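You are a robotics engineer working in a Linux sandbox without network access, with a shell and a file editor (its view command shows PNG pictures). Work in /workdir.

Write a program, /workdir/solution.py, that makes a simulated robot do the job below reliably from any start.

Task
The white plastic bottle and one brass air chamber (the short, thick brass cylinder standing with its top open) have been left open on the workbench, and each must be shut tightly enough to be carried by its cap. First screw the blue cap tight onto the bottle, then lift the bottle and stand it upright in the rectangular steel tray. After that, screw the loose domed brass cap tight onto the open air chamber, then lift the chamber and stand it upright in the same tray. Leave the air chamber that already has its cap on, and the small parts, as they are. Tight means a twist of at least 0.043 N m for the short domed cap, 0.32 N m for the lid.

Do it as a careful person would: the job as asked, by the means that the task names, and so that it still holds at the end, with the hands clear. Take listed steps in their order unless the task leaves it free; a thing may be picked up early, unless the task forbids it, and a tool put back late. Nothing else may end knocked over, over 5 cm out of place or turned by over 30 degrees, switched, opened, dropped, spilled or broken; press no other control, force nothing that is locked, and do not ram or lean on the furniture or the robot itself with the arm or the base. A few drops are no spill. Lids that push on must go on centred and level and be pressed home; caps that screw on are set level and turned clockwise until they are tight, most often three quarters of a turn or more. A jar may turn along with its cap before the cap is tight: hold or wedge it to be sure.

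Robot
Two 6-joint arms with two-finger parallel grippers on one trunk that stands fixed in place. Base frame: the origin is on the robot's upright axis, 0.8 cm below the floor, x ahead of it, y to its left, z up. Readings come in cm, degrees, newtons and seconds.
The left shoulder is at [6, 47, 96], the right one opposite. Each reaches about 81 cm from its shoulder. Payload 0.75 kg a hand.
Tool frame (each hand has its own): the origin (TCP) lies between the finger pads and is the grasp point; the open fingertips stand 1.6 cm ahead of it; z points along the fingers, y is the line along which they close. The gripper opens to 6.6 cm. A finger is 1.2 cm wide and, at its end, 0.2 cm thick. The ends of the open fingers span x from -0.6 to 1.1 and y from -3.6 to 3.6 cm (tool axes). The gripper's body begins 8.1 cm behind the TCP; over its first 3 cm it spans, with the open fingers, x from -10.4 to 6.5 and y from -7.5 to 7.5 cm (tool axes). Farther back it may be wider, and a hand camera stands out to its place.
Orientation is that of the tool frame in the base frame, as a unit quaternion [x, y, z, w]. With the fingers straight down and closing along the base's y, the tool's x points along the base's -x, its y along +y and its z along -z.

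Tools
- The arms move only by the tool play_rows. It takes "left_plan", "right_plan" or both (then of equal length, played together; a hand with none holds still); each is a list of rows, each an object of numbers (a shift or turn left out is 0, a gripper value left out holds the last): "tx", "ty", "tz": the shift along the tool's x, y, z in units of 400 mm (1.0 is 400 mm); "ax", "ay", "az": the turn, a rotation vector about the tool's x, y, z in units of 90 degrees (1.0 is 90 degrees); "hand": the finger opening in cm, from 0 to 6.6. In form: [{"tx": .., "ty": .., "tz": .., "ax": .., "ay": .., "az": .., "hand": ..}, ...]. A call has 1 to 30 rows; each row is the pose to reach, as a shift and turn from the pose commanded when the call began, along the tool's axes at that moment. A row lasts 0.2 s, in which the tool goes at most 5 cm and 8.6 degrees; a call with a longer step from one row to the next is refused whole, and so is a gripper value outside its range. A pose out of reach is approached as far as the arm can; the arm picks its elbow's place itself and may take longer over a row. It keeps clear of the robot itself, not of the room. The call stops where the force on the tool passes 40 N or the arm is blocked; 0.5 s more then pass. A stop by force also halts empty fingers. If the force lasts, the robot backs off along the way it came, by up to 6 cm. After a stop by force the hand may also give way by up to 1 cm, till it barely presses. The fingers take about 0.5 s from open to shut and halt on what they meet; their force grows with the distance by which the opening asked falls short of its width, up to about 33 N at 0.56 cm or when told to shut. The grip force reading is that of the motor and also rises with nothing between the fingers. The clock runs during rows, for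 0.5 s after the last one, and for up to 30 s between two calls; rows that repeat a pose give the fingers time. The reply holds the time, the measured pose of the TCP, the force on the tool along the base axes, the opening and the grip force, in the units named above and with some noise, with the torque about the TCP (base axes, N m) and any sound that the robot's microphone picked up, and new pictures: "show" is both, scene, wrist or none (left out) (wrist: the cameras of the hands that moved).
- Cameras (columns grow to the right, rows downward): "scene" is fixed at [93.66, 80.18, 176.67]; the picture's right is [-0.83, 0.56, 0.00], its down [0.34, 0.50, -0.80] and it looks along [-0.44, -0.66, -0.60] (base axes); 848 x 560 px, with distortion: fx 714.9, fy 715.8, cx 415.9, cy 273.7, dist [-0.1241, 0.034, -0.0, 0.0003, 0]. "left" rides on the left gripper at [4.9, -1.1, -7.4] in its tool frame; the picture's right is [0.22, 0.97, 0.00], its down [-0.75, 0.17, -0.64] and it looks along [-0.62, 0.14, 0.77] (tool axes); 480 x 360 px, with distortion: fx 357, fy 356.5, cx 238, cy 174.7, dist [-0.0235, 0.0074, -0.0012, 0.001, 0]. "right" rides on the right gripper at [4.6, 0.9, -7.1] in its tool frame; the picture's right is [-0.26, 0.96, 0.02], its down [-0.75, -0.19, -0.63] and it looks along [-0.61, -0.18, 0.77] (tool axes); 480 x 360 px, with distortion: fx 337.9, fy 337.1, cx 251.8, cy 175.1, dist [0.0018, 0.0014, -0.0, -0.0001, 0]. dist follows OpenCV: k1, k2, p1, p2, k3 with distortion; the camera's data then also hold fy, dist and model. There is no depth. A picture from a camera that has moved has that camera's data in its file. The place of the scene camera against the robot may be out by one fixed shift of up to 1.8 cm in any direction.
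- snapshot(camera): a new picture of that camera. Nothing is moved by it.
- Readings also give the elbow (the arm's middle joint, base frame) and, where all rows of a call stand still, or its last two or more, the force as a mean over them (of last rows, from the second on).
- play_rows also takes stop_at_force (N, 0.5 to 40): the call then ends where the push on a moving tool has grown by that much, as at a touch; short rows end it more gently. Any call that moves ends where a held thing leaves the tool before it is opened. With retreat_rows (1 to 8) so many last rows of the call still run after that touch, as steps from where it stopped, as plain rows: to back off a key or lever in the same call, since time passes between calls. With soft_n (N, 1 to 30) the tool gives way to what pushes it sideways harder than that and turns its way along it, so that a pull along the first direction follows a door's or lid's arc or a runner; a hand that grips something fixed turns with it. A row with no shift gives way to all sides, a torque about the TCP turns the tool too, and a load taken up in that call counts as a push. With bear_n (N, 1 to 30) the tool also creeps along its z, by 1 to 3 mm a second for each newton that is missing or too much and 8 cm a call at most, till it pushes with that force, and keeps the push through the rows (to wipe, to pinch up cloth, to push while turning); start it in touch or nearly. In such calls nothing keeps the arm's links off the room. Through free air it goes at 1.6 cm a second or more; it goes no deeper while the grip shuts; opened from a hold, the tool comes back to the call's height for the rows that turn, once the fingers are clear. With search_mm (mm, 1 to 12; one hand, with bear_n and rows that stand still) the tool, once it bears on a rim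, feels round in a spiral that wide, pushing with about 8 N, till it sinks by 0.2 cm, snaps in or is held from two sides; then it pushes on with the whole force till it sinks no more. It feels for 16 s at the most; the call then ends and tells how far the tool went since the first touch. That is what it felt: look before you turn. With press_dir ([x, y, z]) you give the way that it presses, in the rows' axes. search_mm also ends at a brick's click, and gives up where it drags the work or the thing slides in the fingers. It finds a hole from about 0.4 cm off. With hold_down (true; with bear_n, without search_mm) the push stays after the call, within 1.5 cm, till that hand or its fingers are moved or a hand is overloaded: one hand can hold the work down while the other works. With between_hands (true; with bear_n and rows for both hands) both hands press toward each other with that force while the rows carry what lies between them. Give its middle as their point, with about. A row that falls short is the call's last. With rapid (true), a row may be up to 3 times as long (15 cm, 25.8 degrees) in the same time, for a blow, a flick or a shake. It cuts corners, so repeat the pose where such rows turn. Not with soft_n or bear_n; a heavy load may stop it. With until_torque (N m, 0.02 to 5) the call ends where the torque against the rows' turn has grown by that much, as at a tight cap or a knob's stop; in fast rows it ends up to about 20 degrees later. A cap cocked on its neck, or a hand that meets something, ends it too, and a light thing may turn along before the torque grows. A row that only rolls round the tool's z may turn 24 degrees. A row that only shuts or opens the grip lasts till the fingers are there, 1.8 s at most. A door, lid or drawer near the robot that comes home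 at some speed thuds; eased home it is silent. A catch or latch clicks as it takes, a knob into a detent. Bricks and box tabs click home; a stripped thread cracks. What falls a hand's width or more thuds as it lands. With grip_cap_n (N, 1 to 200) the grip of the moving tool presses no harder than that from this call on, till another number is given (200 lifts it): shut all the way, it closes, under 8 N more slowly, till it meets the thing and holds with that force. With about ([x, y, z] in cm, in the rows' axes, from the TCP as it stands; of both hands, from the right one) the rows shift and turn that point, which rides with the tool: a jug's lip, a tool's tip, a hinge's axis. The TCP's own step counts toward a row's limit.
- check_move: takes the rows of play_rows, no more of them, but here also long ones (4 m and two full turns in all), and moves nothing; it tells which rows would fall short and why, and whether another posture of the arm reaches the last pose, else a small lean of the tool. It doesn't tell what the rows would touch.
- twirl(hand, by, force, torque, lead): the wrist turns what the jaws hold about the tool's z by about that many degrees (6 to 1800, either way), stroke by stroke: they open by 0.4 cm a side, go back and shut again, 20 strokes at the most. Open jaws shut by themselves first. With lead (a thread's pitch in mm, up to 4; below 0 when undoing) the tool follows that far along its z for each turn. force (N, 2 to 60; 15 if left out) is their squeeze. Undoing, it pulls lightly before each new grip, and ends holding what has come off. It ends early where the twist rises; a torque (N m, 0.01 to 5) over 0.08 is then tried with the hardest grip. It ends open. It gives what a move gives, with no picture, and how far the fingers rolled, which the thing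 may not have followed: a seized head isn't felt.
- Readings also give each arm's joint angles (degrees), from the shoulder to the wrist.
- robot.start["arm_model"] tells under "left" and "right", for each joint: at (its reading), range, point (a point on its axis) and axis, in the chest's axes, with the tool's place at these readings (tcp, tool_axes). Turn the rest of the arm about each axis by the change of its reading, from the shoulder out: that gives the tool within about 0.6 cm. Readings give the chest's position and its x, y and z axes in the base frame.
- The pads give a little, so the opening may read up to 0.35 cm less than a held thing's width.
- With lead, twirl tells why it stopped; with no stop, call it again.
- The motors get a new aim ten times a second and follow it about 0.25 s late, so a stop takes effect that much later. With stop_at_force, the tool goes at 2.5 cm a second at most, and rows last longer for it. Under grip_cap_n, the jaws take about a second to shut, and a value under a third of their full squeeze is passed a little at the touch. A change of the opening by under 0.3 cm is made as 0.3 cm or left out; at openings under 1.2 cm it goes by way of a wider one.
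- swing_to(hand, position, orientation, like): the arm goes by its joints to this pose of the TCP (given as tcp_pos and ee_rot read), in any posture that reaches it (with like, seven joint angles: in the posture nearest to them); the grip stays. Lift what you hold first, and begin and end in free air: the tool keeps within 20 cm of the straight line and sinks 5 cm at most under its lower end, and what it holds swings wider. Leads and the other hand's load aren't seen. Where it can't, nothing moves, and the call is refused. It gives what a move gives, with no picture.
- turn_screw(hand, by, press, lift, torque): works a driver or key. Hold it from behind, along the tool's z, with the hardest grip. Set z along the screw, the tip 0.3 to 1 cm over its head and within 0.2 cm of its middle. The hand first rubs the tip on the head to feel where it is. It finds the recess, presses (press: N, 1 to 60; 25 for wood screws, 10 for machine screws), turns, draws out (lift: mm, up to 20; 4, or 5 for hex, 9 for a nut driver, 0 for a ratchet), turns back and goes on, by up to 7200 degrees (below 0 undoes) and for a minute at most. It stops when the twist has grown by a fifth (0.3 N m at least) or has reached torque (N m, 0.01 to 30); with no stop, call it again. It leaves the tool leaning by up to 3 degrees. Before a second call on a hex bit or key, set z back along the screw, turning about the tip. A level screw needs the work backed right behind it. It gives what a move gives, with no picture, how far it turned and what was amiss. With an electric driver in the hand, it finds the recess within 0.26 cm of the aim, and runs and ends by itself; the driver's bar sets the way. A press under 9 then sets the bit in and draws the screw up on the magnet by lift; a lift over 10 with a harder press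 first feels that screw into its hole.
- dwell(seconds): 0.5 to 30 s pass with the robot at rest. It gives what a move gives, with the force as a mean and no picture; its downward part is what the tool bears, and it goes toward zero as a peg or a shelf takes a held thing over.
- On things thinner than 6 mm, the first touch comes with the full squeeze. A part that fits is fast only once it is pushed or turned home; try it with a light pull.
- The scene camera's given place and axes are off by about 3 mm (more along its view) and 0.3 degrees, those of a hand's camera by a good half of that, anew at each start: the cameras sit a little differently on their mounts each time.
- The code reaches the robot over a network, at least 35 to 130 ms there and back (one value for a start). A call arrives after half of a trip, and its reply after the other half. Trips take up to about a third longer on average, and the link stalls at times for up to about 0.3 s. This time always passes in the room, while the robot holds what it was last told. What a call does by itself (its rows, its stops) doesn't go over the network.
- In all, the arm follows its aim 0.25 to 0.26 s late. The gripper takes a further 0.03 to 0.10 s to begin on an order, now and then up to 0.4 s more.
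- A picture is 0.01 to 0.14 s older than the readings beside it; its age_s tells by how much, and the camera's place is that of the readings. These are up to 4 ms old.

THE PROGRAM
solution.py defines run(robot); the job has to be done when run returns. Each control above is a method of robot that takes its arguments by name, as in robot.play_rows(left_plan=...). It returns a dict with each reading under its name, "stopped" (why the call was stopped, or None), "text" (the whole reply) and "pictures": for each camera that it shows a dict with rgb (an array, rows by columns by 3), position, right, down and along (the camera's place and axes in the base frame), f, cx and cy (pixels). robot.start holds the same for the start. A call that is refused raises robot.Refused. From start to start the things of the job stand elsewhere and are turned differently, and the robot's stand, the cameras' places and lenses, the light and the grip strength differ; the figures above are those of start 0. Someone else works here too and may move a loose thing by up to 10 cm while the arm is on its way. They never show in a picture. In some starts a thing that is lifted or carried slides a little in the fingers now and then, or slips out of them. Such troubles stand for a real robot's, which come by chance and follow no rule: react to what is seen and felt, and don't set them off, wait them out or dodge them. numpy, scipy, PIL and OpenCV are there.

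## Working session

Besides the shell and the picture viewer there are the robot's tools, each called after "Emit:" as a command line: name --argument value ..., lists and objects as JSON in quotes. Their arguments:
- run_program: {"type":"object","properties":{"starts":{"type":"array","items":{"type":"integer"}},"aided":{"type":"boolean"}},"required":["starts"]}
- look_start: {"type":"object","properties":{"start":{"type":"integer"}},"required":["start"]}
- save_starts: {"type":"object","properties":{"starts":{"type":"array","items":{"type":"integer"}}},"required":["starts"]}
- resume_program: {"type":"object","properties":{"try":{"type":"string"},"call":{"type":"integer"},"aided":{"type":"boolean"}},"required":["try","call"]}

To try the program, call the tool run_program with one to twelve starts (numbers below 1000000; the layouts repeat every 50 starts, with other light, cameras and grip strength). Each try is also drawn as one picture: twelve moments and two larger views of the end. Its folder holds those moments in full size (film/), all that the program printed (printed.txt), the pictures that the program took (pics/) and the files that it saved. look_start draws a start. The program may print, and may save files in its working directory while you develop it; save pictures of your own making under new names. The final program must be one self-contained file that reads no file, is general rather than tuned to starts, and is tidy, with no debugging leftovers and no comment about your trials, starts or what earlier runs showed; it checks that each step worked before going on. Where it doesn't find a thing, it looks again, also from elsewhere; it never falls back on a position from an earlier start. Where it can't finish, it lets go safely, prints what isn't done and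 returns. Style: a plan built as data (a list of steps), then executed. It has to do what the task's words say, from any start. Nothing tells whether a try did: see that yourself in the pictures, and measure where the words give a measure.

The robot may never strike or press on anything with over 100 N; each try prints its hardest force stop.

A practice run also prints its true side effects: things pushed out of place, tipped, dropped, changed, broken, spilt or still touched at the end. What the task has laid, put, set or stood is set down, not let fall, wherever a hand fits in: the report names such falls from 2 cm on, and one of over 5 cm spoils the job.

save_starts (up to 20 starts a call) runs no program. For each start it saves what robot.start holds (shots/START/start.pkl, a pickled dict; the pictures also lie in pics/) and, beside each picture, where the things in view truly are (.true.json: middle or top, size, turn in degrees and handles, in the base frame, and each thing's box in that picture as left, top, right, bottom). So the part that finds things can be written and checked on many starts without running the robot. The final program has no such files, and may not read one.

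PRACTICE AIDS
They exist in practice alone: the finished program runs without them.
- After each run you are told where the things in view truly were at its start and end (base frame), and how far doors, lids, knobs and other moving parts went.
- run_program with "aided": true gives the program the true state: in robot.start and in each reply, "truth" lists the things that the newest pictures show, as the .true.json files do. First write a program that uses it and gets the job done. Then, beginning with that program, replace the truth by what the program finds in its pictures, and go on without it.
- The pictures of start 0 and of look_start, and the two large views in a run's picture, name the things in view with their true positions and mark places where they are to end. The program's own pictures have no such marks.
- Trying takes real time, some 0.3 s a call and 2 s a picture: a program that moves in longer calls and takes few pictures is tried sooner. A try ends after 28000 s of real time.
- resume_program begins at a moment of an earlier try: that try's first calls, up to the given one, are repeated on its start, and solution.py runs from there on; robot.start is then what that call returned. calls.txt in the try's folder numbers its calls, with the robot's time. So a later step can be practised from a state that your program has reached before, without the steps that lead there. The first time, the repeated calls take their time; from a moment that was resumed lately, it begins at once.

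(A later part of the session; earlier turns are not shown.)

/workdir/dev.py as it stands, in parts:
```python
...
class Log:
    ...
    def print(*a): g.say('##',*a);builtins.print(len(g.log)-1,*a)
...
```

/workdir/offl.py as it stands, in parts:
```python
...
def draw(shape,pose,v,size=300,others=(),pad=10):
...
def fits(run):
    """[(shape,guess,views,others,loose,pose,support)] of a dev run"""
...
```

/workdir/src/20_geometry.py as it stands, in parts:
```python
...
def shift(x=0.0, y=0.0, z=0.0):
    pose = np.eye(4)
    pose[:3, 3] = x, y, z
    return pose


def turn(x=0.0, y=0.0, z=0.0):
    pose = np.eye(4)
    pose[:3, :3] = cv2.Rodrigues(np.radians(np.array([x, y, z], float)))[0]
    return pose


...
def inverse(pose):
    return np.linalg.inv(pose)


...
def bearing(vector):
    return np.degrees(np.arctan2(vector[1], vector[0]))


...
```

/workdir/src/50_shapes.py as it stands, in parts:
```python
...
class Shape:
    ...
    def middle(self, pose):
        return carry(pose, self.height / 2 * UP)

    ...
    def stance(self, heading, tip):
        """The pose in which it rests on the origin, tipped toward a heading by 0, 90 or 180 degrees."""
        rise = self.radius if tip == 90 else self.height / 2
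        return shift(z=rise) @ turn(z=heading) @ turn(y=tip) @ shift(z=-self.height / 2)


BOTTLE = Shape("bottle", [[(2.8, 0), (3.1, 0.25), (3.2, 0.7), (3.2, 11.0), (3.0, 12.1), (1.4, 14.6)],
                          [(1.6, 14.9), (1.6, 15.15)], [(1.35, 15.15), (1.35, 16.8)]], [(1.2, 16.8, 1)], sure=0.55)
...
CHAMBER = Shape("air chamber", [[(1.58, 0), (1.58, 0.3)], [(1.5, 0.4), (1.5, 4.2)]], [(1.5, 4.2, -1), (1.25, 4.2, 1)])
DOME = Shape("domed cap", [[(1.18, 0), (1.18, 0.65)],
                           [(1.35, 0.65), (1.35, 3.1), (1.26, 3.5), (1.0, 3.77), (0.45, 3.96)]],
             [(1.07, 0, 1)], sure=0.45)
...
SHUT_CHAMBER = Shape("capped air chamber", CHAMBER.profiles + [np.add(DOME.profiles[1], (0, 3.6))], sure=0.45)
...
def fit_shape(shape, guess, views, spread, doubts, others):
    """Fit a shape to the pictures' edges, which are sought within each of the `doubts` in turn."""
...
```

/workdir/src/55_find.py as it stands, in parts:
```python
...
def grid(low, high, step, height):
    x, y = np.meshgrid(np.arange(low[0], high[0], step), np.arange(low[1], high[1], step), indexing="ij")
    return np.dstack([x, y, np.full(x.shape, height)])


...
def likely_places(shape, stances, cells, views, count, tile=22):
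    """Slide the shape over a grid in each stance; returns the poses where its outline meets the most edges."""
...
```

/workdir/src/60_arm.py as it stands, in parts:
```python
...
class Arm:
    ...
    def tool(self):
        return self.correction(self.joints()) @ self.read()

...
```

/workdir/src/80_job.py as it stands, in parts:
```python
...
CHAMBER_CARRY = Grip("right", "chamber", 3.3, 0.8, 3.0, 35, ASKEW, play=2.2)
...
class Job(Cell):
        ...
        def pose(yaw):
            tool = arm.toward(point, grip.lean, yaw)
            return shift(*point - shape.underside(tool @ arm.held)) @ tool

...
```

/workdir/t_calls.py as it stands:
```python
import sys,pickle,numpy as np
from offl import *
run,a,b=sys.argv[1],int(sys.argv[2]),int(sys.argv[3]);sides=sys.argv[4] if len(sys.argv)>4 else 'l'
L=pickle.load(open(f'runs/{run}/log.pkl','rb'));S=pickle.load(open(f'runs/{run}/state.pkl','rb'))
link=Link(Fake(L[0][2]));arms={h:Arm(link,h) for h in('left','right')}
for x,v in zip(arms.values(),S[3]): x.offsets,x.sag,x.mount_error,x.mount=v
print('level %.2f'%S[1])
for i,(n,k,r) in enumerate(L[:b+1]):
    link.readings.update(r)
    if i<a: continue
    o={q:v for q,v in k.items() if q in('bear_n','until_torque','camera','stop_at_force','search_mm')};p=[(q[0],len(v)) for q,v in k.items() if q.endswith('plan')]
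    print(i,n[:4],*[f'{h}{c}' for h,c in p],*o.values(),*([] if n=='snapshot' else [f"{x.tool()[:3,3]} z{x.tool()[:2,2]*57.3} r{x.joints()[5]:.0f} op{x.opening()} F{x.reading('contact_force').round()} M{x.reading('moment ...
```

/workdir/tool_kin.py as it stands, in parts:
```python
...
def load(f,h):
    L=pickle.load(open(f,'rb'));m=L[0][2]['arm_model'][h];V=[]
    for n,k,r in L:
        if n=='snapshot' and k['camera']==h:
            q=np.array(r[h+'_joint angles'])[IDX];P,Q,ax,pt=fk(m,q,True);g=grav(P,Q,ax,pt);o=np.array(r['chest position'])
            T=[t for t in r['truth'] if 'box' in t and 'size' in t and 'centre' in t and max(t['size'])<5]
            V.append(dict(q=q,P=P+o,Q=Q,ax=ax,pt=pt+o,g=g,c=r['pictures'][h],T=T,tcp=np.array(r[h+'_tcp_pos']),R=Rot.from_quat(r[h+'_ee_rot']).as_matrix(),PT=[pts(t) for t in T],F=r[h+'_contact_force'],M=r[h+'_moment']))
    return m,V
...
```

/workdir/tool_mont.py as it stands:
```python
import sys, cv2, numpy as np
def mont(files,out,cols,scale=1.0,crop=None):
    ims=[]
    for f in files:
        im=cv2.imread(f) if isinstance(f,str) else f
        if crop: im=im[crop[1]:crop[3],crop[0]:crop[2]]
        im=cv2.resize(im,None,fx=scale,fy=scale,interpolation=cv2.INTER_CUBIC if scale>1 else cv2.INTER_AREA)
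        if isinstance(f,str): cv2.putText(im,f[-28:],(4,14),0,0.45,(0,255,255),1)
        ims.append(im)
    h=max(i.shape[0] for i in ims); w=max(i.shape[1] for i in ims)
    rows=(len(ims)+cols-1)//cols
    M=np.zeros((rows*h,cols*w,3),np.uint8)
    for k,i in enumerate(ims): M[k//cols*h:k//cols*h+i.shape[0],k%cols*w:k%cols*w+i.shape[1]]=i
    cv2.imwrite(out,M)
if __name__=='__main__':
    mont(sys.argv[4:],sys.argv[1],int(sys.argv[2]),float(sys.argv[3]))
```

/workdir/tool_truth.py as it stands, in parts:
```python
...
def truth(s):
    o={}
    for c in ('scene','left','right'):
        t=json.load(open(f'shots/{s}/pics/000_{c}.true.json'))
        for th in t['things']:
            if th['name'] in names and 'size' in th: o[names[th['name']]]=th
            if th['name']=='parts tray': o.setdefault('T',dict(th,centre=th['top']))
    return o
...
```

View /workdir/v/a.png

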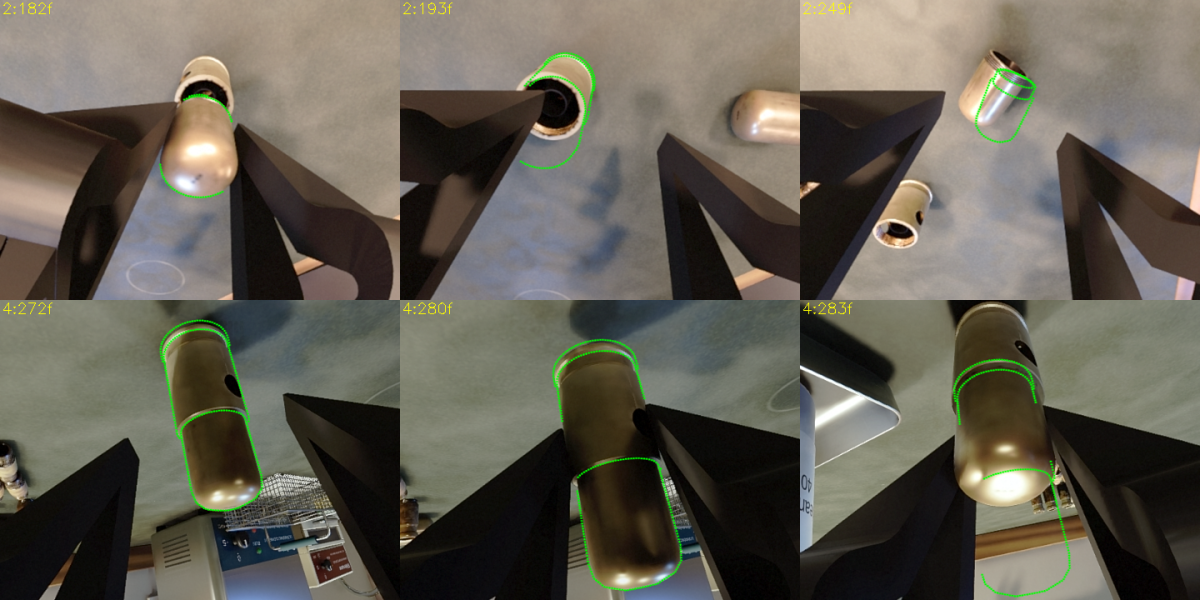

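```bash
cd /workdir && export OMP_NUM_THREADS=1 OPENBLAS_NUM_THREADS=1 && dmesg 2>/dev/null | grep -i -E "oom|killed" | tail -3; cat /sys/fs/cgroup/memory.events 2>/dev/null | head; cat > t_eng.py <<'E'
import sys,pickle,glob,numpy as np
for run in sorted(sum([glob.glob(f'runs/{a}*') for a in sys.argv[1:]],[])):
    try: L=pickle.load(open(run+'/log.pkl','rb'))
    except Exception: continue
    T={};out=[]
    for i,(n,k,r) in enumerate(L):
        old=dict(T);T.update({t['name']:t for t in r.get('truth') or []})
        if k.get('bear_n')==4 and 'until_torque' in k:
            a,b=('lid','bottle of cleaning concentrate') if k['until_torque']>.3 else ('short domed cap','air chamber')
            d=lambda T:(np.array(T[a]['centre'])-T[b]['centre']).round(1).tolist()
            out.append(f"{a[:3]} {i} {d(old)} t{old[a]['tilt']}->{d(T)}")
    print(run[5:],*out,sep=' | ')
E
python t_eng.py 016 017 018 019
```

```text
016_start1 | lid 93 [-0.2, 0.0, 8.2] t1->[-0.1, 0.1, 7.9] | sho 154 [0.0, 0.0, 4.0] t0->[0.0, 0.0, 4.0]
016_start10
016_start12 | lid 100 [-0.1, 0.0, 8.3] t1->[-0.1, 0.1, 8.0] | sho 178 [0.0, 0.0, 3.5] t180->[0.1, 0.0, 3.5]
016_start14 | lid 151 [-0.1, -0.1, 8.4] t5->[-0.1, 0.0, 8.2] | sho 207 [0.0, 0.0, 4.1] t1->[0.0, 0.0, 4.0]
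016_start17 | lid 116 [-0.1, -0.2, 8.3] t1->[0.0, 0.0, 8.0] | sho 177 [-0.1, 0.1, 4.1] t2->[0.0, 0.0, 4.0]
016_start20 | lid 93 [-0.1, -0.1, 8.3] t1->[-0.1, 0.0, 8.0] | sho 164 [0.1, 0.0, 4.1] t1->[0.0, 0.0, 4.0]
016_start22 | lid 91 [-0.1, -0.1, 8.2] t1->[-0.1, 0.0, 7.9] | sho 141 [0.0, 0.0, 4.1] t0->[0.0, 0.0, 4.0]
016_start23 | lid 131 [-0.1, -0.2, 8.3] t1->[-0.1, 0.0, 8.0] | sho 192 [-0.1, -0.1, 4.1] t1->[0.0, 0.0, 4.0]
016_start26
016_start35 | lid 138 [-0.1, 0.0, 8.3] t1->[-0.2, 0.0, 8.0] | sho 209 [0.0, -0.1, 4.1] t0->[-0.1, 0.0, 4.0]
016_start6 | lid 115 [0.0, -0.1, 8.2] t0->[-0.1, 0.0, 7.9] | sho 172 [0.0, 0.0, 4.1] t0->[0.0, 0.0, 4.0]
016_start8
017_start14 | lid 125 [-0.1, 0.0, 8.2] t1->[-0.1, 0.0, 8.0]
017_start8 | lid 114 [0.0, -0.1, 8.2] t1->[0.0, -0.1, 7.9]
018_start12 | lid 115 [-0.1, -0.1, 8.3] t1->[-0.1, 0.0, 8.0] | sho 341 [0.1, -0.1, 4.1] t2->[0.0, 0.0, 4.0]
018_start14 | lid 124 [0.0, 0.0, 8.3] t1->[-0.2, -0.1, 8.0] | sho 195 [0.0, 0.0, 4.1] t0->[0.0, 0.0, 4.0]
018_start8 | lid 127 [0.0, 0.0, 8.2] t1->[0.0, 0.1, 7.9] | sho 201 [0.0, 0.0, 4.1] t0->[0.0, -0.1, 4.0]
019_start10 | lid 118 [-0.1, 0.2, 8.2] t2->[-0.2, 0.1, 8.0] | sho 211 [0.0, 0.0, 4.1] t0->[0.0, 0.0, 4.0]
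019_start2 | lid 119 [-0.1, -0.1, 8.3] t1->[-0.1, 0.0, 8.0] | sho 190 [-0.3, -0.1, 4.1] t1->[-2.3, -1.5, 4.0]
019_start4 | lid 119 [-0.1, 0.0, 8.4] t5->[-0.1, -0.1, 8.0] | sho 186 [0.0, 0.1, 4.1] t0->[0.0, 0.0, 4.0]
019_start7 | lid 127 [-0.1, 0.2, 8.3] t2->[-0.2, 0.1, 8.0] | sho 214 [-0.1, 0.2, 4.1] t3->[0.0, 0.0, 4.0]
019_start9 | lid 121 [0.1, 0.1, 8.4] t3->[0.0, -0.1, 8.4] | sho 261 [0.0, 0.0, 4.1] t0->[0.0, 0.0, 4.0]
```

```bash
cd /workdir && export OMP_NUM_THREADS=1 OPENBLAS_NUM_THREADS=1 && python t_calls.py 016_start35 208 222 l "air sho" | cut -c1-230 | grep -v snap; echo;  python t_calls.py 019_start7 213 228 l "air sho" | cut -c1-230 | grep -v snap
```

```text
level 88.01
208 play l5 4 [47.32 13.59 95.06] z[ 0.52 -0.57] r-146 op2.56 F[ 23. -16.  11.] M[0.26 0.47 0.  ] ('air cha', [47.6, 14.1, 90.1], -7.0, 0) ('short d', [47.6, 14.0, 94.2], 66.0, 0)
209 play l30 4 0.15 [47.34 13.48 94.91] z[ 1.56 -1.35] r150 op2.56 F[ 7. -5.  7.] M[0.14 0.02 0.04] ('air cha', [47.7, 13.9, 90.1], -14.0, 1) ('short d', [47.6, 13.9, 94.1], 131.0, 1)
210 play l2 [47.32 13.45 94.91] z[ 1.55 -1.47] r150 op4.14 F[ 6. -6.  5.] M[ 0.05 -0.11  0.06] ('air cha', [47.8, 13.9, 90.1], -14.0, 0) ('short d', [47.8, 13.9, 94.1], 131.0, 0)
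211 play l16 [47.22 13.53 94.74] z[ 1.23 -1.21] r-149 op4.14 F[-7.  6. -0.] M[-0.27 -0.23  0.01] ('air cha', [47.8, 13.9, 90.1], -14.0, 0) ('short d', [47.8, 13.9, 94.1], 131.0, 0)
212 play l1 [47.55 13.63 93.38] z[-0.32  0.2 ] r-147 op4.14 F[-23.  18.  -6.] M[-0.33 -0.26  0.07] ('air cha', [47.8, 13.9, 90.1], -14.0, 0) ('short d', [47.8, 13.9, 94.1], 131.0, 0)
213 play l1 [47.65 13.56 94.35] z[-0.44  0.44] r-146 op4.14 F[-22.  18.  -6.] M[-0.18 -0.33  0.06] ('air cha', [47.8, 13.9, 90.1], -14.0, 0) ('short d', [47.8, 13.9, 94.1], 131.0, 0)
214 play l1 [47.63 13.45 95.  ] z[-0.26  0.31] r-146 op4.14 F[-23.  18.  -7.] M[-0.19 -0.36  0.04] ('air cha', [47.8, 13.9, 90.1], -14.0, 0) ('short d', [47.8, 13.9, 94.1], 131.0, 0)
215 play l2 [47.61 13.41 95.  ] z[-0.42  0.28] r-146 op2.56 F[-10.   9.  -0.] M[0.18 0.21 0.05] ('air cha', [47.9, 13.9, 90.1], -14.0, 1) ('short d', [47.9, 13.9, 94.1], 132.0, 1)
216 play l30 3 0.15 [47.9  13.25 94.18] z[ 0.49 -0.34] r150 op2.56 F[ 18. -12.  19.] M[0.27 0.41 0.02] ('air cha', [48.2, 13.7, 90.1], -23.0, 0) ('short d', [48.2, 13.7, 94.0], -162.0, 0)
217 play l2 [47.76 13.29 93.69] z[ 0.28 -0.2 ] r150 op4.14 F[ 6. -4.  7.] M[0.24 0.32 0.02] ('air cha', [48.2, 13.7, 90.1], -23.0, 0) ('short d', [48.2, 13.7, 94.0], -162.0, 0)
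218 play l16 [47.6  13.23 93.26] z[-0.32  0.18] r-149 op4.14 F[1. 0. 4.] M[ 0.17  0.03 -0.01] ('air cha', [48.2, 13.7, 90.1], -23.0, 0) ('short d', [48.2, 13.7, 94.0], -162.0, 0)
219 play l1 [47.7  13.43 93.27] z[-0.35  0.36] r-147 op4.14 F[-16.  12.  -5.] M[-0.23 -0.15  0.03] ('air cha', [48.2, 13.7, 90.1], -23.0, 0) ('short d', [48.2, 13.7, 94.0], -162.0, 0)
220 play l1 [47.85 13.29 94.18] z[-0.05  0.01] r-146 op4.14 F[-22.  17.  -7.] M[-0.14 -0.37  0.02] ('air cha', [48.2, 13.7, 90.1], -23.0, 0) ('short d', [48.2, 13.7, 94.0], -162.0, 0)
221 play l2 [47.84 13.27 94.19] z[-0.05  0.01] r-146 op2.56 F[-22.  17.  -0.] M[-0.19 -0.25  0.04] ('air cha', [48.2, 13.6, 90.1], -23.0, 0) ('short d', [48.2, 13.6, 94.0], -162.0, 0)
222 play l30 3 0.15 [47.67 12.75 93.72] z[ 0.45 -0.92] r150 op2.52 F[-6.  3.  7.] M[-0.02  0.14  0.07] ('air cha', [48.1, 13.1, 90.1], -112.0, 0) ('short d', [48.1, 13.2, 94.0], -92.0, 0)

level 87.72
213 play l5 4 [48.65 16.29 94.61] z[ 0.94 -0.89] r-148 op2.55 F[ 19. -15.  11.] M[ 0.33  0.3  -0.03] ('air cha', [48.3, 16.1, 90.0], -98.0, 3) ('short d', [48.2, 16.3, 94.1], 52.0, 3)
214 play l30 4 0.15 [48.69 16.24 94.38] z[ 1.64 -1.49] r150 op2.53 F[ 14. -11.   9.] M[-0.04  0.23  0.06] ('air cha', [48.3, 16.2, 89.9], -110.0, 1) ('short d', [48.3, 16.2, 93.9], 111.0, 1)
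215 play l2 [48.68 16.37 94.31] z[ 1.54 -1.37] r150 op5.13 F[ 6. -6.  6.] M[0.06 0.2  0.04] ('air cha', [48.3, 16.2, 89.9], -110.0, 0) ('short d', [48.3, 16.2, 93.9], 111.0, 0)
216 play l15 [48.57 16.49 94.14] z[ 1.23 -1.05] r-149 op5.13 F[-2.  1.  1.] M[0.06 0.17 0.02] ('air cha', [48.3, 16.2, 89.9], -110.0, 0) ('short d', [48.3, 16.2, 93.9], 111.0, 0)
218 play l1 [48.7  16.18 93.41] z[-0.34  0.34] r-150 op5.13 F[-21.  16.  -5.] M[-0.31 -0.21  0.05] ('air cha', [48.3, 16.2, 89.9], -110.0, 0) ('short d', [48.3, 16.2, 93.9], 111.0, 0)
219 play l1 [48.71 16.1  94.67] z[-0.75  0.49] r-148 op5.13 F[-22.  16.  -6.] M[-0.08 -0.29  0.04] ('air cha', [48.3, 16.2, 89.9], -110.0, 0) ('short d', [48.3, 16.2, 93.9], 111.0, 0)
220 play l1 [48.73 16.26 94.6 ] z[-0.44  0.56] r-148 op5.13 F[ 23. -18.   3.] M[0.1  0.32 0.06] ('air cha', [48.3, 16.2, 89.9], -110.0, 0) ('short d', [48.3, 16.2, 93.9], 111.0, 0)
221 play l1 [48.8  16.1  95.11] z[-0.3  -0.08] r-148 op5.13 F[-6.  3. -9.] M[-0.1  -0.38  0.02] ('air cha', [48.3, 16.2, 89.9], -110.0, 0) ('short d', [48.3, 16.2, 93.9], 111.0, 0)
222 play l2 [48.8  16.13 95.16] z[-0.4  -0.02] r-148 op2.53 F[-7.  5. -4.] M[-0.18 -0.31  0.  ] ('air cha', [48.3, 16.2, 89.9], -110.0, 1) ('short d', [48.4, 16.2, 93.9], 111.0, 1)
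223 play l30 3 0.15 [49.13 16.02 94.97] z[ 1.87 -1.61] r149 op2.53 F[-1.  1.  2.] M[-0.24 -0.16  0.02] ('air cha', [48.7, 16.0, 89.9], -135.0, 1) ('short d', [48.7, 16.0, 93.9], 176.0, 1)
224 play l2 [49.13 16.02 94.97] z[ 1.87 -1.62] r150 op5.15 F[ 3. -2.  4.] M[-0.11 -0.02 -0.01] ('air cha', [48.8, 16.0, 89.9], -135.0, 0) ('short d', [48.8, 16.0, 93.8], 175.0, 0)
225 play l15 [49.09 16.08 94.82] z[ 1.61 -1.31] r-149 op5.15 F[-6.  4.  1.] M[-0.14 -0.23 -0.01] ('air cha', [48.8, 16.0, 89.9], -135.0, 0) ('short d', [48.8, 16.0, 93.8], 175.0, 0)
227 play l1 [48.85 16.1  92.51] z[-0.92  0.71] r-150 op5.15 F[-21.  16.  -6.] M[-0.3  -0.17  0.03] ('air cha', [48.8, 16.0, 89.9], -135.0, 0) ('short d', [48.8, 16.0, 93.8], 175.0, 0)
228 play l1 [49.11 15.97 93.89] z[-0.64  0.68] r-148 op5.15 F[-22.  16.  -6.] M[-0.3  -0.18  0.04] ('air cha', [48.8, 16.0, 89.9], -135.0, 0) ('short d', [48.8, 16.0, 93.8], 175.0, 0)
```

```bash
cd /workdir && export OMP_NUM_THREADS=1 OPENBLAS_NUM_THREADS=1 && python t_calls.py 016_start35 222 262 l "air sho" | grep -v snap | grep -v " l1 \| l16 " | sed 's/ z\[[^]]*\]//; s/air cha//; s/short d//' | cut -c1-200; tail -4 runs/016_start35/trace.txt | cut -c1-200
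```

```text
level 88.01
222 play l30 3 0.15 [47.67 12.75 93.72] r150 op2.52 F[-6.  3.  7.] M[-0.02  0.14  0.07] ('', [48.1, 13.1, 90.1], -112.0, 0) ('', [48.1, 13.2, 94.0], -92.0, 0)
223 play l2 [47.82 12.93 93.4 ] r150 op4.14 F[ 3. -3.  7.] M[0.19 0.38 0.03] ('', [48.1, 13.1, 90.1], -112.0, 0) ('', [48.1, 13.1, 94.0], -92.0, 0)
224 play l15 [47.79 13.03 92.75] r-149 op4.14 F[-0. -1.  1.] M[-0.09 -0.2  -0.02] ('', [48.1, 13.1, 90.1], -112.0, 0) ('', [48.1, 13.1, 94.0], -92.0, 0)
228 play l2 [47.75 12.7  93.78] r-146 op2.52 F[-22.  18.  -2.] M[-0.35 -0.25  0.08] ('', [48.1, 13.2, 90.1], -112.0, 0) ('', [48.1, 13.2, 94.0], -92.0, 0)
229 play l30 3 0.15 [47.71 12.19 93.74] r150 op2.52 F[ 2. -4. 12.] M[0.33 0.31 0.1 ] ('', [48.0, 12.6, 90.1], 55.0, 1) ('', [48.0, 12.6, 94.0], -28.0, 1)
230 play l2 [47.85 12.35 93.27] r150 op4.1 F[ 1. -3.  5.] M[0.12 0.24 0.03] ('', [48.0, 12.5, 90.1], 55.0, 0) ('', [48.0, 12.5, 93.9], -28.0, 0)
235 play l2 [47.73 12.05 93.55] r-145 op2.95 F[-7.  6.  1.] M[ 0.22  0.26 -0.01] ('', [48.1, 12.6, 90.1], 55.0, 0) ('', [48.1, 12.6, 94.0], -28.0, 0)
236 play l2 [47.73 12.05 93.55] r-145 op6.59 F[-22.  17.  -5.] M[-0.11 -0.13 -0.01] ('', [48.0, 12.5, 90.1], 55.0, 0) ('', [48.0, 12.5, 93.9], -28.0, 0)
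237 play l30 [ 41.72  17.12 108.68] r-29 op6.59 F[ -3.   2. -10.] M[-0.2  -0.33  0.07] ('', [48.0, 12.5, 90.1], 55.0, 0) ('', [48.0, 12.5, 93.9], -28.0, 0)
238 play l11 [ 40.08  18.54 112.94] r4 op6.59 F[ -1.   1. -10.] M[-0.32 -0.27  0.01] ('', [48.0, 12.5, 90.1], 55.0, 0) ('', [48.0, 12.5, 93.9], -28.0, 0)
239 dwel [ 40.08  18.54 112.94] r4 op6.59 F[ -2.   0. -10.] M[-0.33 -0.26  0.03] ('', [48.0, 12.5, 90.1], 55.0, 0) ('', [48.0, 12.5, 93.9], -28.0, 0)
241 swin [ 35.07  10.62 112.77] r-52 op6.59 F[-16.  24. -19.] M[-0.39 -0.18 -0.06] ('', [48.0, 12.5, 90.1], 55.0, 0) ('', [48.0, 12.5, 93.9], -28.0, 0)
242 dwel [ 35.1   10.62 112.78] r-52 op6.59 F[-2.  4.  0.] M[ 0.25  0.35 -0.01] ('', [48.0, 12.5, 90.1], 55.0, 0) ('', [48.0, 12.5, 93.9], -28.0, 0)
244 play l13 [ 46.    13.67 101.83] r-85 op6.59 F[-24.  19. -11.] M[ 0.08 -0.02  0.  ] ('', [48.0, 12.5, 90.1], 55.0, 0) ('', [48.0, 12.5, 93.9], -28.0, 0)
246 play l9 [47.77 12.17 98.14] r-86 op6.59 F[-24.  18.  -8.] M[ 0.22  0.07 -0.04] ('', [48.0, 12.5, 90.1], 55.0, 0) ('', [48.0, 12.5, 93.9], -28.0, 0)
248 play l6 [47.59 11.98 94.68] r-86 op6.59 F[ 29. -22.   6.] M[ 0.16  0.36 -0.04] ('', [48.0, 12.5, 90.1], 55.0, 0) ('', [48.0, 12.5, 93.9], -28.0, 0)
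251 play l2 [47.71 12.03 95.63] r-86 op2.56 F[ -7.   5. -11.] M[-0.23 -0.36  0.04] ('', [48.1, 12.5, 90.4], 55.0, 0) ('', [48.1, 12.5, 94.2], -28.0, 0)
252 play l2 [47.71 12.03 95.63] r-86 op4.07 F[ 6. -6. -4.] M[0.12 0.   0.01] ('', [48.1, 12.5, 90.1], 55.0, 0) ('', [48.1, 12.5, 93.9], -28.0, 0)
253 play l4 [47.75 12.01 95.67] r-149 op4.07 F[ 2. -2. -7.] M[-0.28 -0.28 -0.01] ('', [48.1, 12.5, 90.1], 55.0, 0) ('', [48.1, 12.5, 93.9], -28.0, 0)
255 play l2 [47.67 12.07 95.22] r-147 op2.56 F[ 27. -22.   7.] M[0.23 0.43 0.03] ('', [48.0, 12.5, 90.1], 55.0, 0) ('', [48.0, 12.5, 94.0], -28.0, 1)
256 play l30 3 0.15 [47.78 11.98 94.98] r149 op2.56 F[ 21. -17.  16.] M[0.26 0.43 0.02] ('', [48.1, 12.4, 90.1], 50.0, 0) ('', [48.1, 12.4, 93.9], 39.0, 0)
257 play l2 [47.74 11.97 94.94] r150 op4.07 F[ 6. -5.  5.] M[ 0.03 -0.1   0.03] ('', [48.1, 12.4, 90.1], 50.0, 0) ('', [48.1, 12.4, 93.9], 38.0, 0)
258 play l15 [47.6  11.99 94.59] r-149 op4.07 F[ 5. -6.  4.] M[ 0.2   0.13 -0.04] ('', [48.1, 12.4, 90.1], 50.0, 0) ('', [48.1, 12.4, 93.9], 38.0, 0)
262 play l2 [47.87 11.88 94.96] r-146 op2.56 F[-15.  12.   0.] M[0.12 0.24 0.01] ('', [48.2, 12.4, 90.1], 50.0, 0) ('', [48.2, 12.4, 93.9], 39.0, 0)
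331   find capped air chamber 2 [47.7  9.6] 0.80 [47.7  9.6] 0.80 [ 46.4 -14.2] 0.43 [ 46.5 -14.1] 0.36
331 search -> t585
331 ## screw the domed cap tight: the left hand has no way to grip the capped air chamber
331 ## not done: screw the domed cap tight; stand the air chamber in the tray
```

```bash
cd /workdir && export OMP_NUM_THREADS=1 OPENBLAS_NUM_THREADS=1
cat > t_held.py <<'E'
from offl import *
TN={'domed cap':('short domed cap','air chamber',CHAMBER),'blue cap':('lid','bottle of cleaning concentrate',BOTTLE)}
for run in sys.argv[1:]:
    F=fits(run);last={};h0=None
    for f in F:
        sh,g,V,O,lo,p,s=f
        if lo is None: continue
        if sh.name in TN:
            v=V[0]
            if not lo: h0=None;continue
            if h0 is None: h0=inverse(v.tool)@g
            a,b,vs=TN[sh.name]
            if a in v.truth and b in v.truth and vs in last:
                d=np.array(v.truth[a]['centre'])-v.truth[b]['centre']
                if np.hypot(*d[:2])<2:
                    R=v.tool[:3,:3]
                    print(run,v.call,sh.name[:4],'init',(sh.middle(v.tool@h0)-vs.middle(last[vs])-d)@R,'fit',(sh.middle(p)-vs.middle(last[vs])-d)@R,'%.2f'%s,'fixed %.2f'%fit_shape(sh,v.tool@h0,V,[.03,.03,.03,.3,.3,0],(0,),O).support,'tilt',v.truth[a]['tilt'],v.truth[b]['tilt'])
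        else: last[sh]=p
E
python t_held.py 017_start14 017_start8 018_start{8,12,14} 019_start{2,4,7,9,10}
```

```text
017_start14 118 blue init [-0.   -0.09  0.05] fit [ 0.02 -0.14 -0.04] 0.74 fixed 0.71 tilt 0 0
017_start8 107 blue init [ 0.06 -0.02  0.19] fit [ 0.01 -0.04  0.07] 0.81 fixed 0.27 tilt 1 1
018_start8 116 blue init [0.3  0.02 0.03] fit [ 0.11 -0.   -0.32] 0.78 fixed 0.11 tilt 0 0
018_start8 193 dome init [0.24 0.   0.01] fit [ 0.53 -0.09 -0.39] 0.63 fixed 0.57 tilt 0 0
018_start12 107 blue init [ 0.03 -0.02 -0.19] fit [ 0.05 -0.04 -0.32] 0.72 fixed 0.63 tilt 1 1
018_start12 336 dome init [0.02 0.09 0.07] fit [ 0.28 -0.02 -0.3 ] 0.76 fixed 0.55 tilt 0 0
018_start14 116 blue init [ 0.08  0.07 -0.43] fit [ 0.05  0.01 -0.32] 0.69 fixed 0.63 tilt 1 0
018_start14 188 dome init [ 0.06  0.   -0.04] fit [ 0.46 -0.11 -0.53] 0.74 fixed 0.66 tilt 0 0
019_start2 110 blue init [ 0.02 -0.09 -0.01] fit [ 0.24 -0.15 -0.38] 0.74 fixed 0.87 tilt 0 1
019_start2 182 dome init [ 0.11  0.03 -0.08] fit [ 0.34 -0.1  -0.34] 0.80 fixed 0.64 tilt 1 0
019_start4 112 blue init [-0.   -0.08 -0.2 ] fit [-0.03 -0.07 -0.25] 0.88 fixed 0.77 tilt 0 0
019_start4 178 dome init [-0.01  0.11 -0.09] fit [ 0.35 -0.09 -0.41] 0.70 fixed 0.42 tilt 1 0
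019_start7 116 blue init [ 0.19 -0.08 -0.16] fit [ 0.13 -0.11 -0.24] 0.76 fixed 0.38 tilt 0 1
019_start7 209 dome init [ 0.14  0.07 -0.08] fit [ 0.13  0.   -0.1 ] 0.78 fixed 0.80 tilt 1 0
019_start9 112 blue init [ 0.13  0.04 -0.3 ] fit [ 0.1   0.01 -0.33] 0.87 fixed 0.92 tilt 1 0
019_start9 255 dome init [-0.18  0.03  0.03] fit [ 0.21 -0.15 -0.26] 0.74 fixed 0.23 tilt 0 0
019_start10 111 blue init [ 0.03  0.02 -0.17] fit [ 0.04 -0.01 -0.2 ] 0.76 fixed 0.83 tilt 0 0
019_start10 204 dome init [ 0.02 -0.02  0.09] fit [ 0.24 -0.11 -0.13] 0.67 fixed 0.61 tilt 0 0
```

```bash
cd /workdir && export OMP_NUM_THREADS=1 OPENBLAS_NUM_THREADS=1 && cat > t_held2.py <<'E'
from offl import *
ims=[]
for run in sys.argv[1:]:
    F=fits(run);h0=None;prev=None
    for f in F:
        sh,g,V,O,lo,p,s=f
        if sh is DOME and lo is False: prev=f;h0=None
        if sh is DOME and lo and h0 is None:
            h0=1;ims+=[draw(sh,prev[5],prev[2][0],300,O),draw(sh,g,V[0],300,O)];break
cv2.imwrite('v/a.png',np.vstack([np.hstack(ims[0::2]),np.hstack(ims[1::2])]))
E
python t_held2.py 018_start{8,14} 019_start{2,4}
```

```text
(no output)
```

View /workdir/v/a.png

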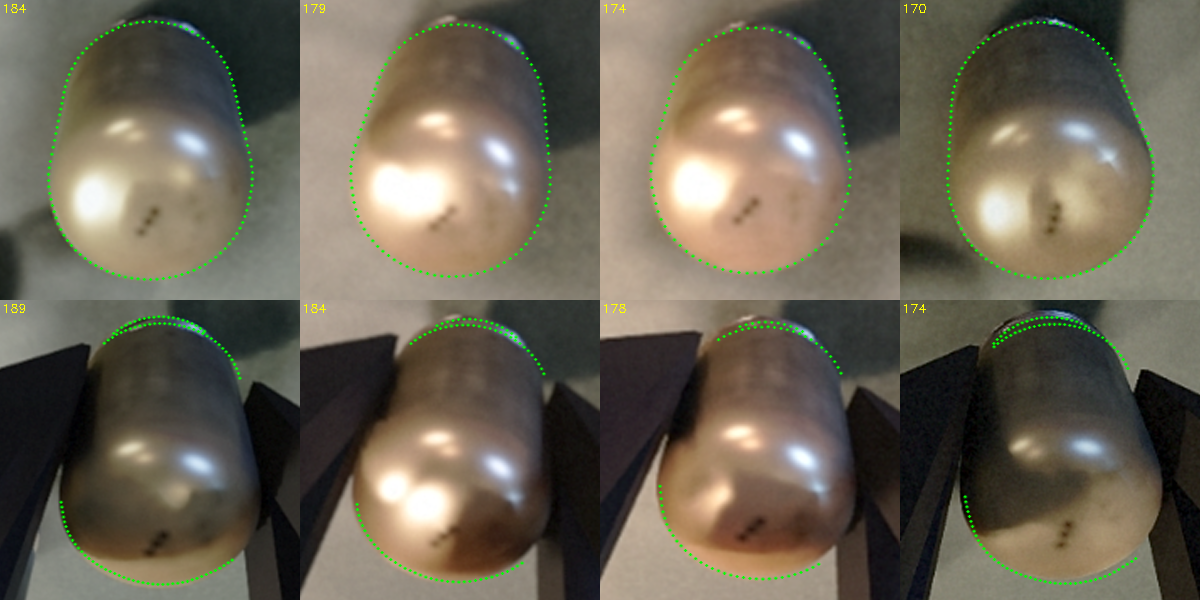

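```bash
cd /workdir && export OMP_NUM_THREADS=1 OPENBLAS_NUM_THREADS=1 && cat > t_a.py <<'E'
from offl import *
F=fits('019_start2');ims=[]
for f in F:
    sh,g,V,O,lo,p,s=f
    if sh is DOME and lo is False and V[0].call in(249,305):
        m=sh.middle(g);cells=grid(m[:2]-2,m[:2]+2,.2,87.45)
        P=likely_places(sh,[sh.stance(h,90) for h in range(0,360,10)],cells,V,3)
        P+=[q@shift(z=4)@turn(x=180) for q in P]
        R=sorted([fit_shape(sh,q,V,[.3,.3,.1,.3,.3,6],(.2,.1,0),O) for q in P],key=lambda f:-f.support)
        print([(round(r.support,2),round(bearing(r.pose[:3,2]))) for r in R],sh.middle(R[0].pose),bearing(g[:3,2]),m)
        ims+=[draw(sh,R[0].pose,V[0],400,O)]
F=fits('019_start4')
for f in F:
    sh,g,V,O,lo,p,s=f
    if sh is SHUT_CHAMBER and V[0].arm.side=='right' and V[0].call<262: ims+=[draw(sh,p,V[0],400,O)];break
cv2.imwrite('v/a.png',np.hstack(ims))
E
python t_a.py
```

```text
[(np.float64(0.66), 42), (np.float64(0.44), -137), (np.float64(0.35), 55), (np.float64(0.26), -123), (np.float64(0.2), 114), (np.float64(0.17), -70)] [39.86 16.56 88.79] 58.943930511779456 [39.3  16.8  88.69]
[(np.float64(0.66), 43), (np.float64(0.53), -137), (np.float64(0.25), 132), (np.float64(0.21), -105), (np.float64(0.2), -50), (np.float64(0.15), 79)] [39.87 16.6  88.78] 57.26250878245728 [39.27 16.84 88.68]
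```

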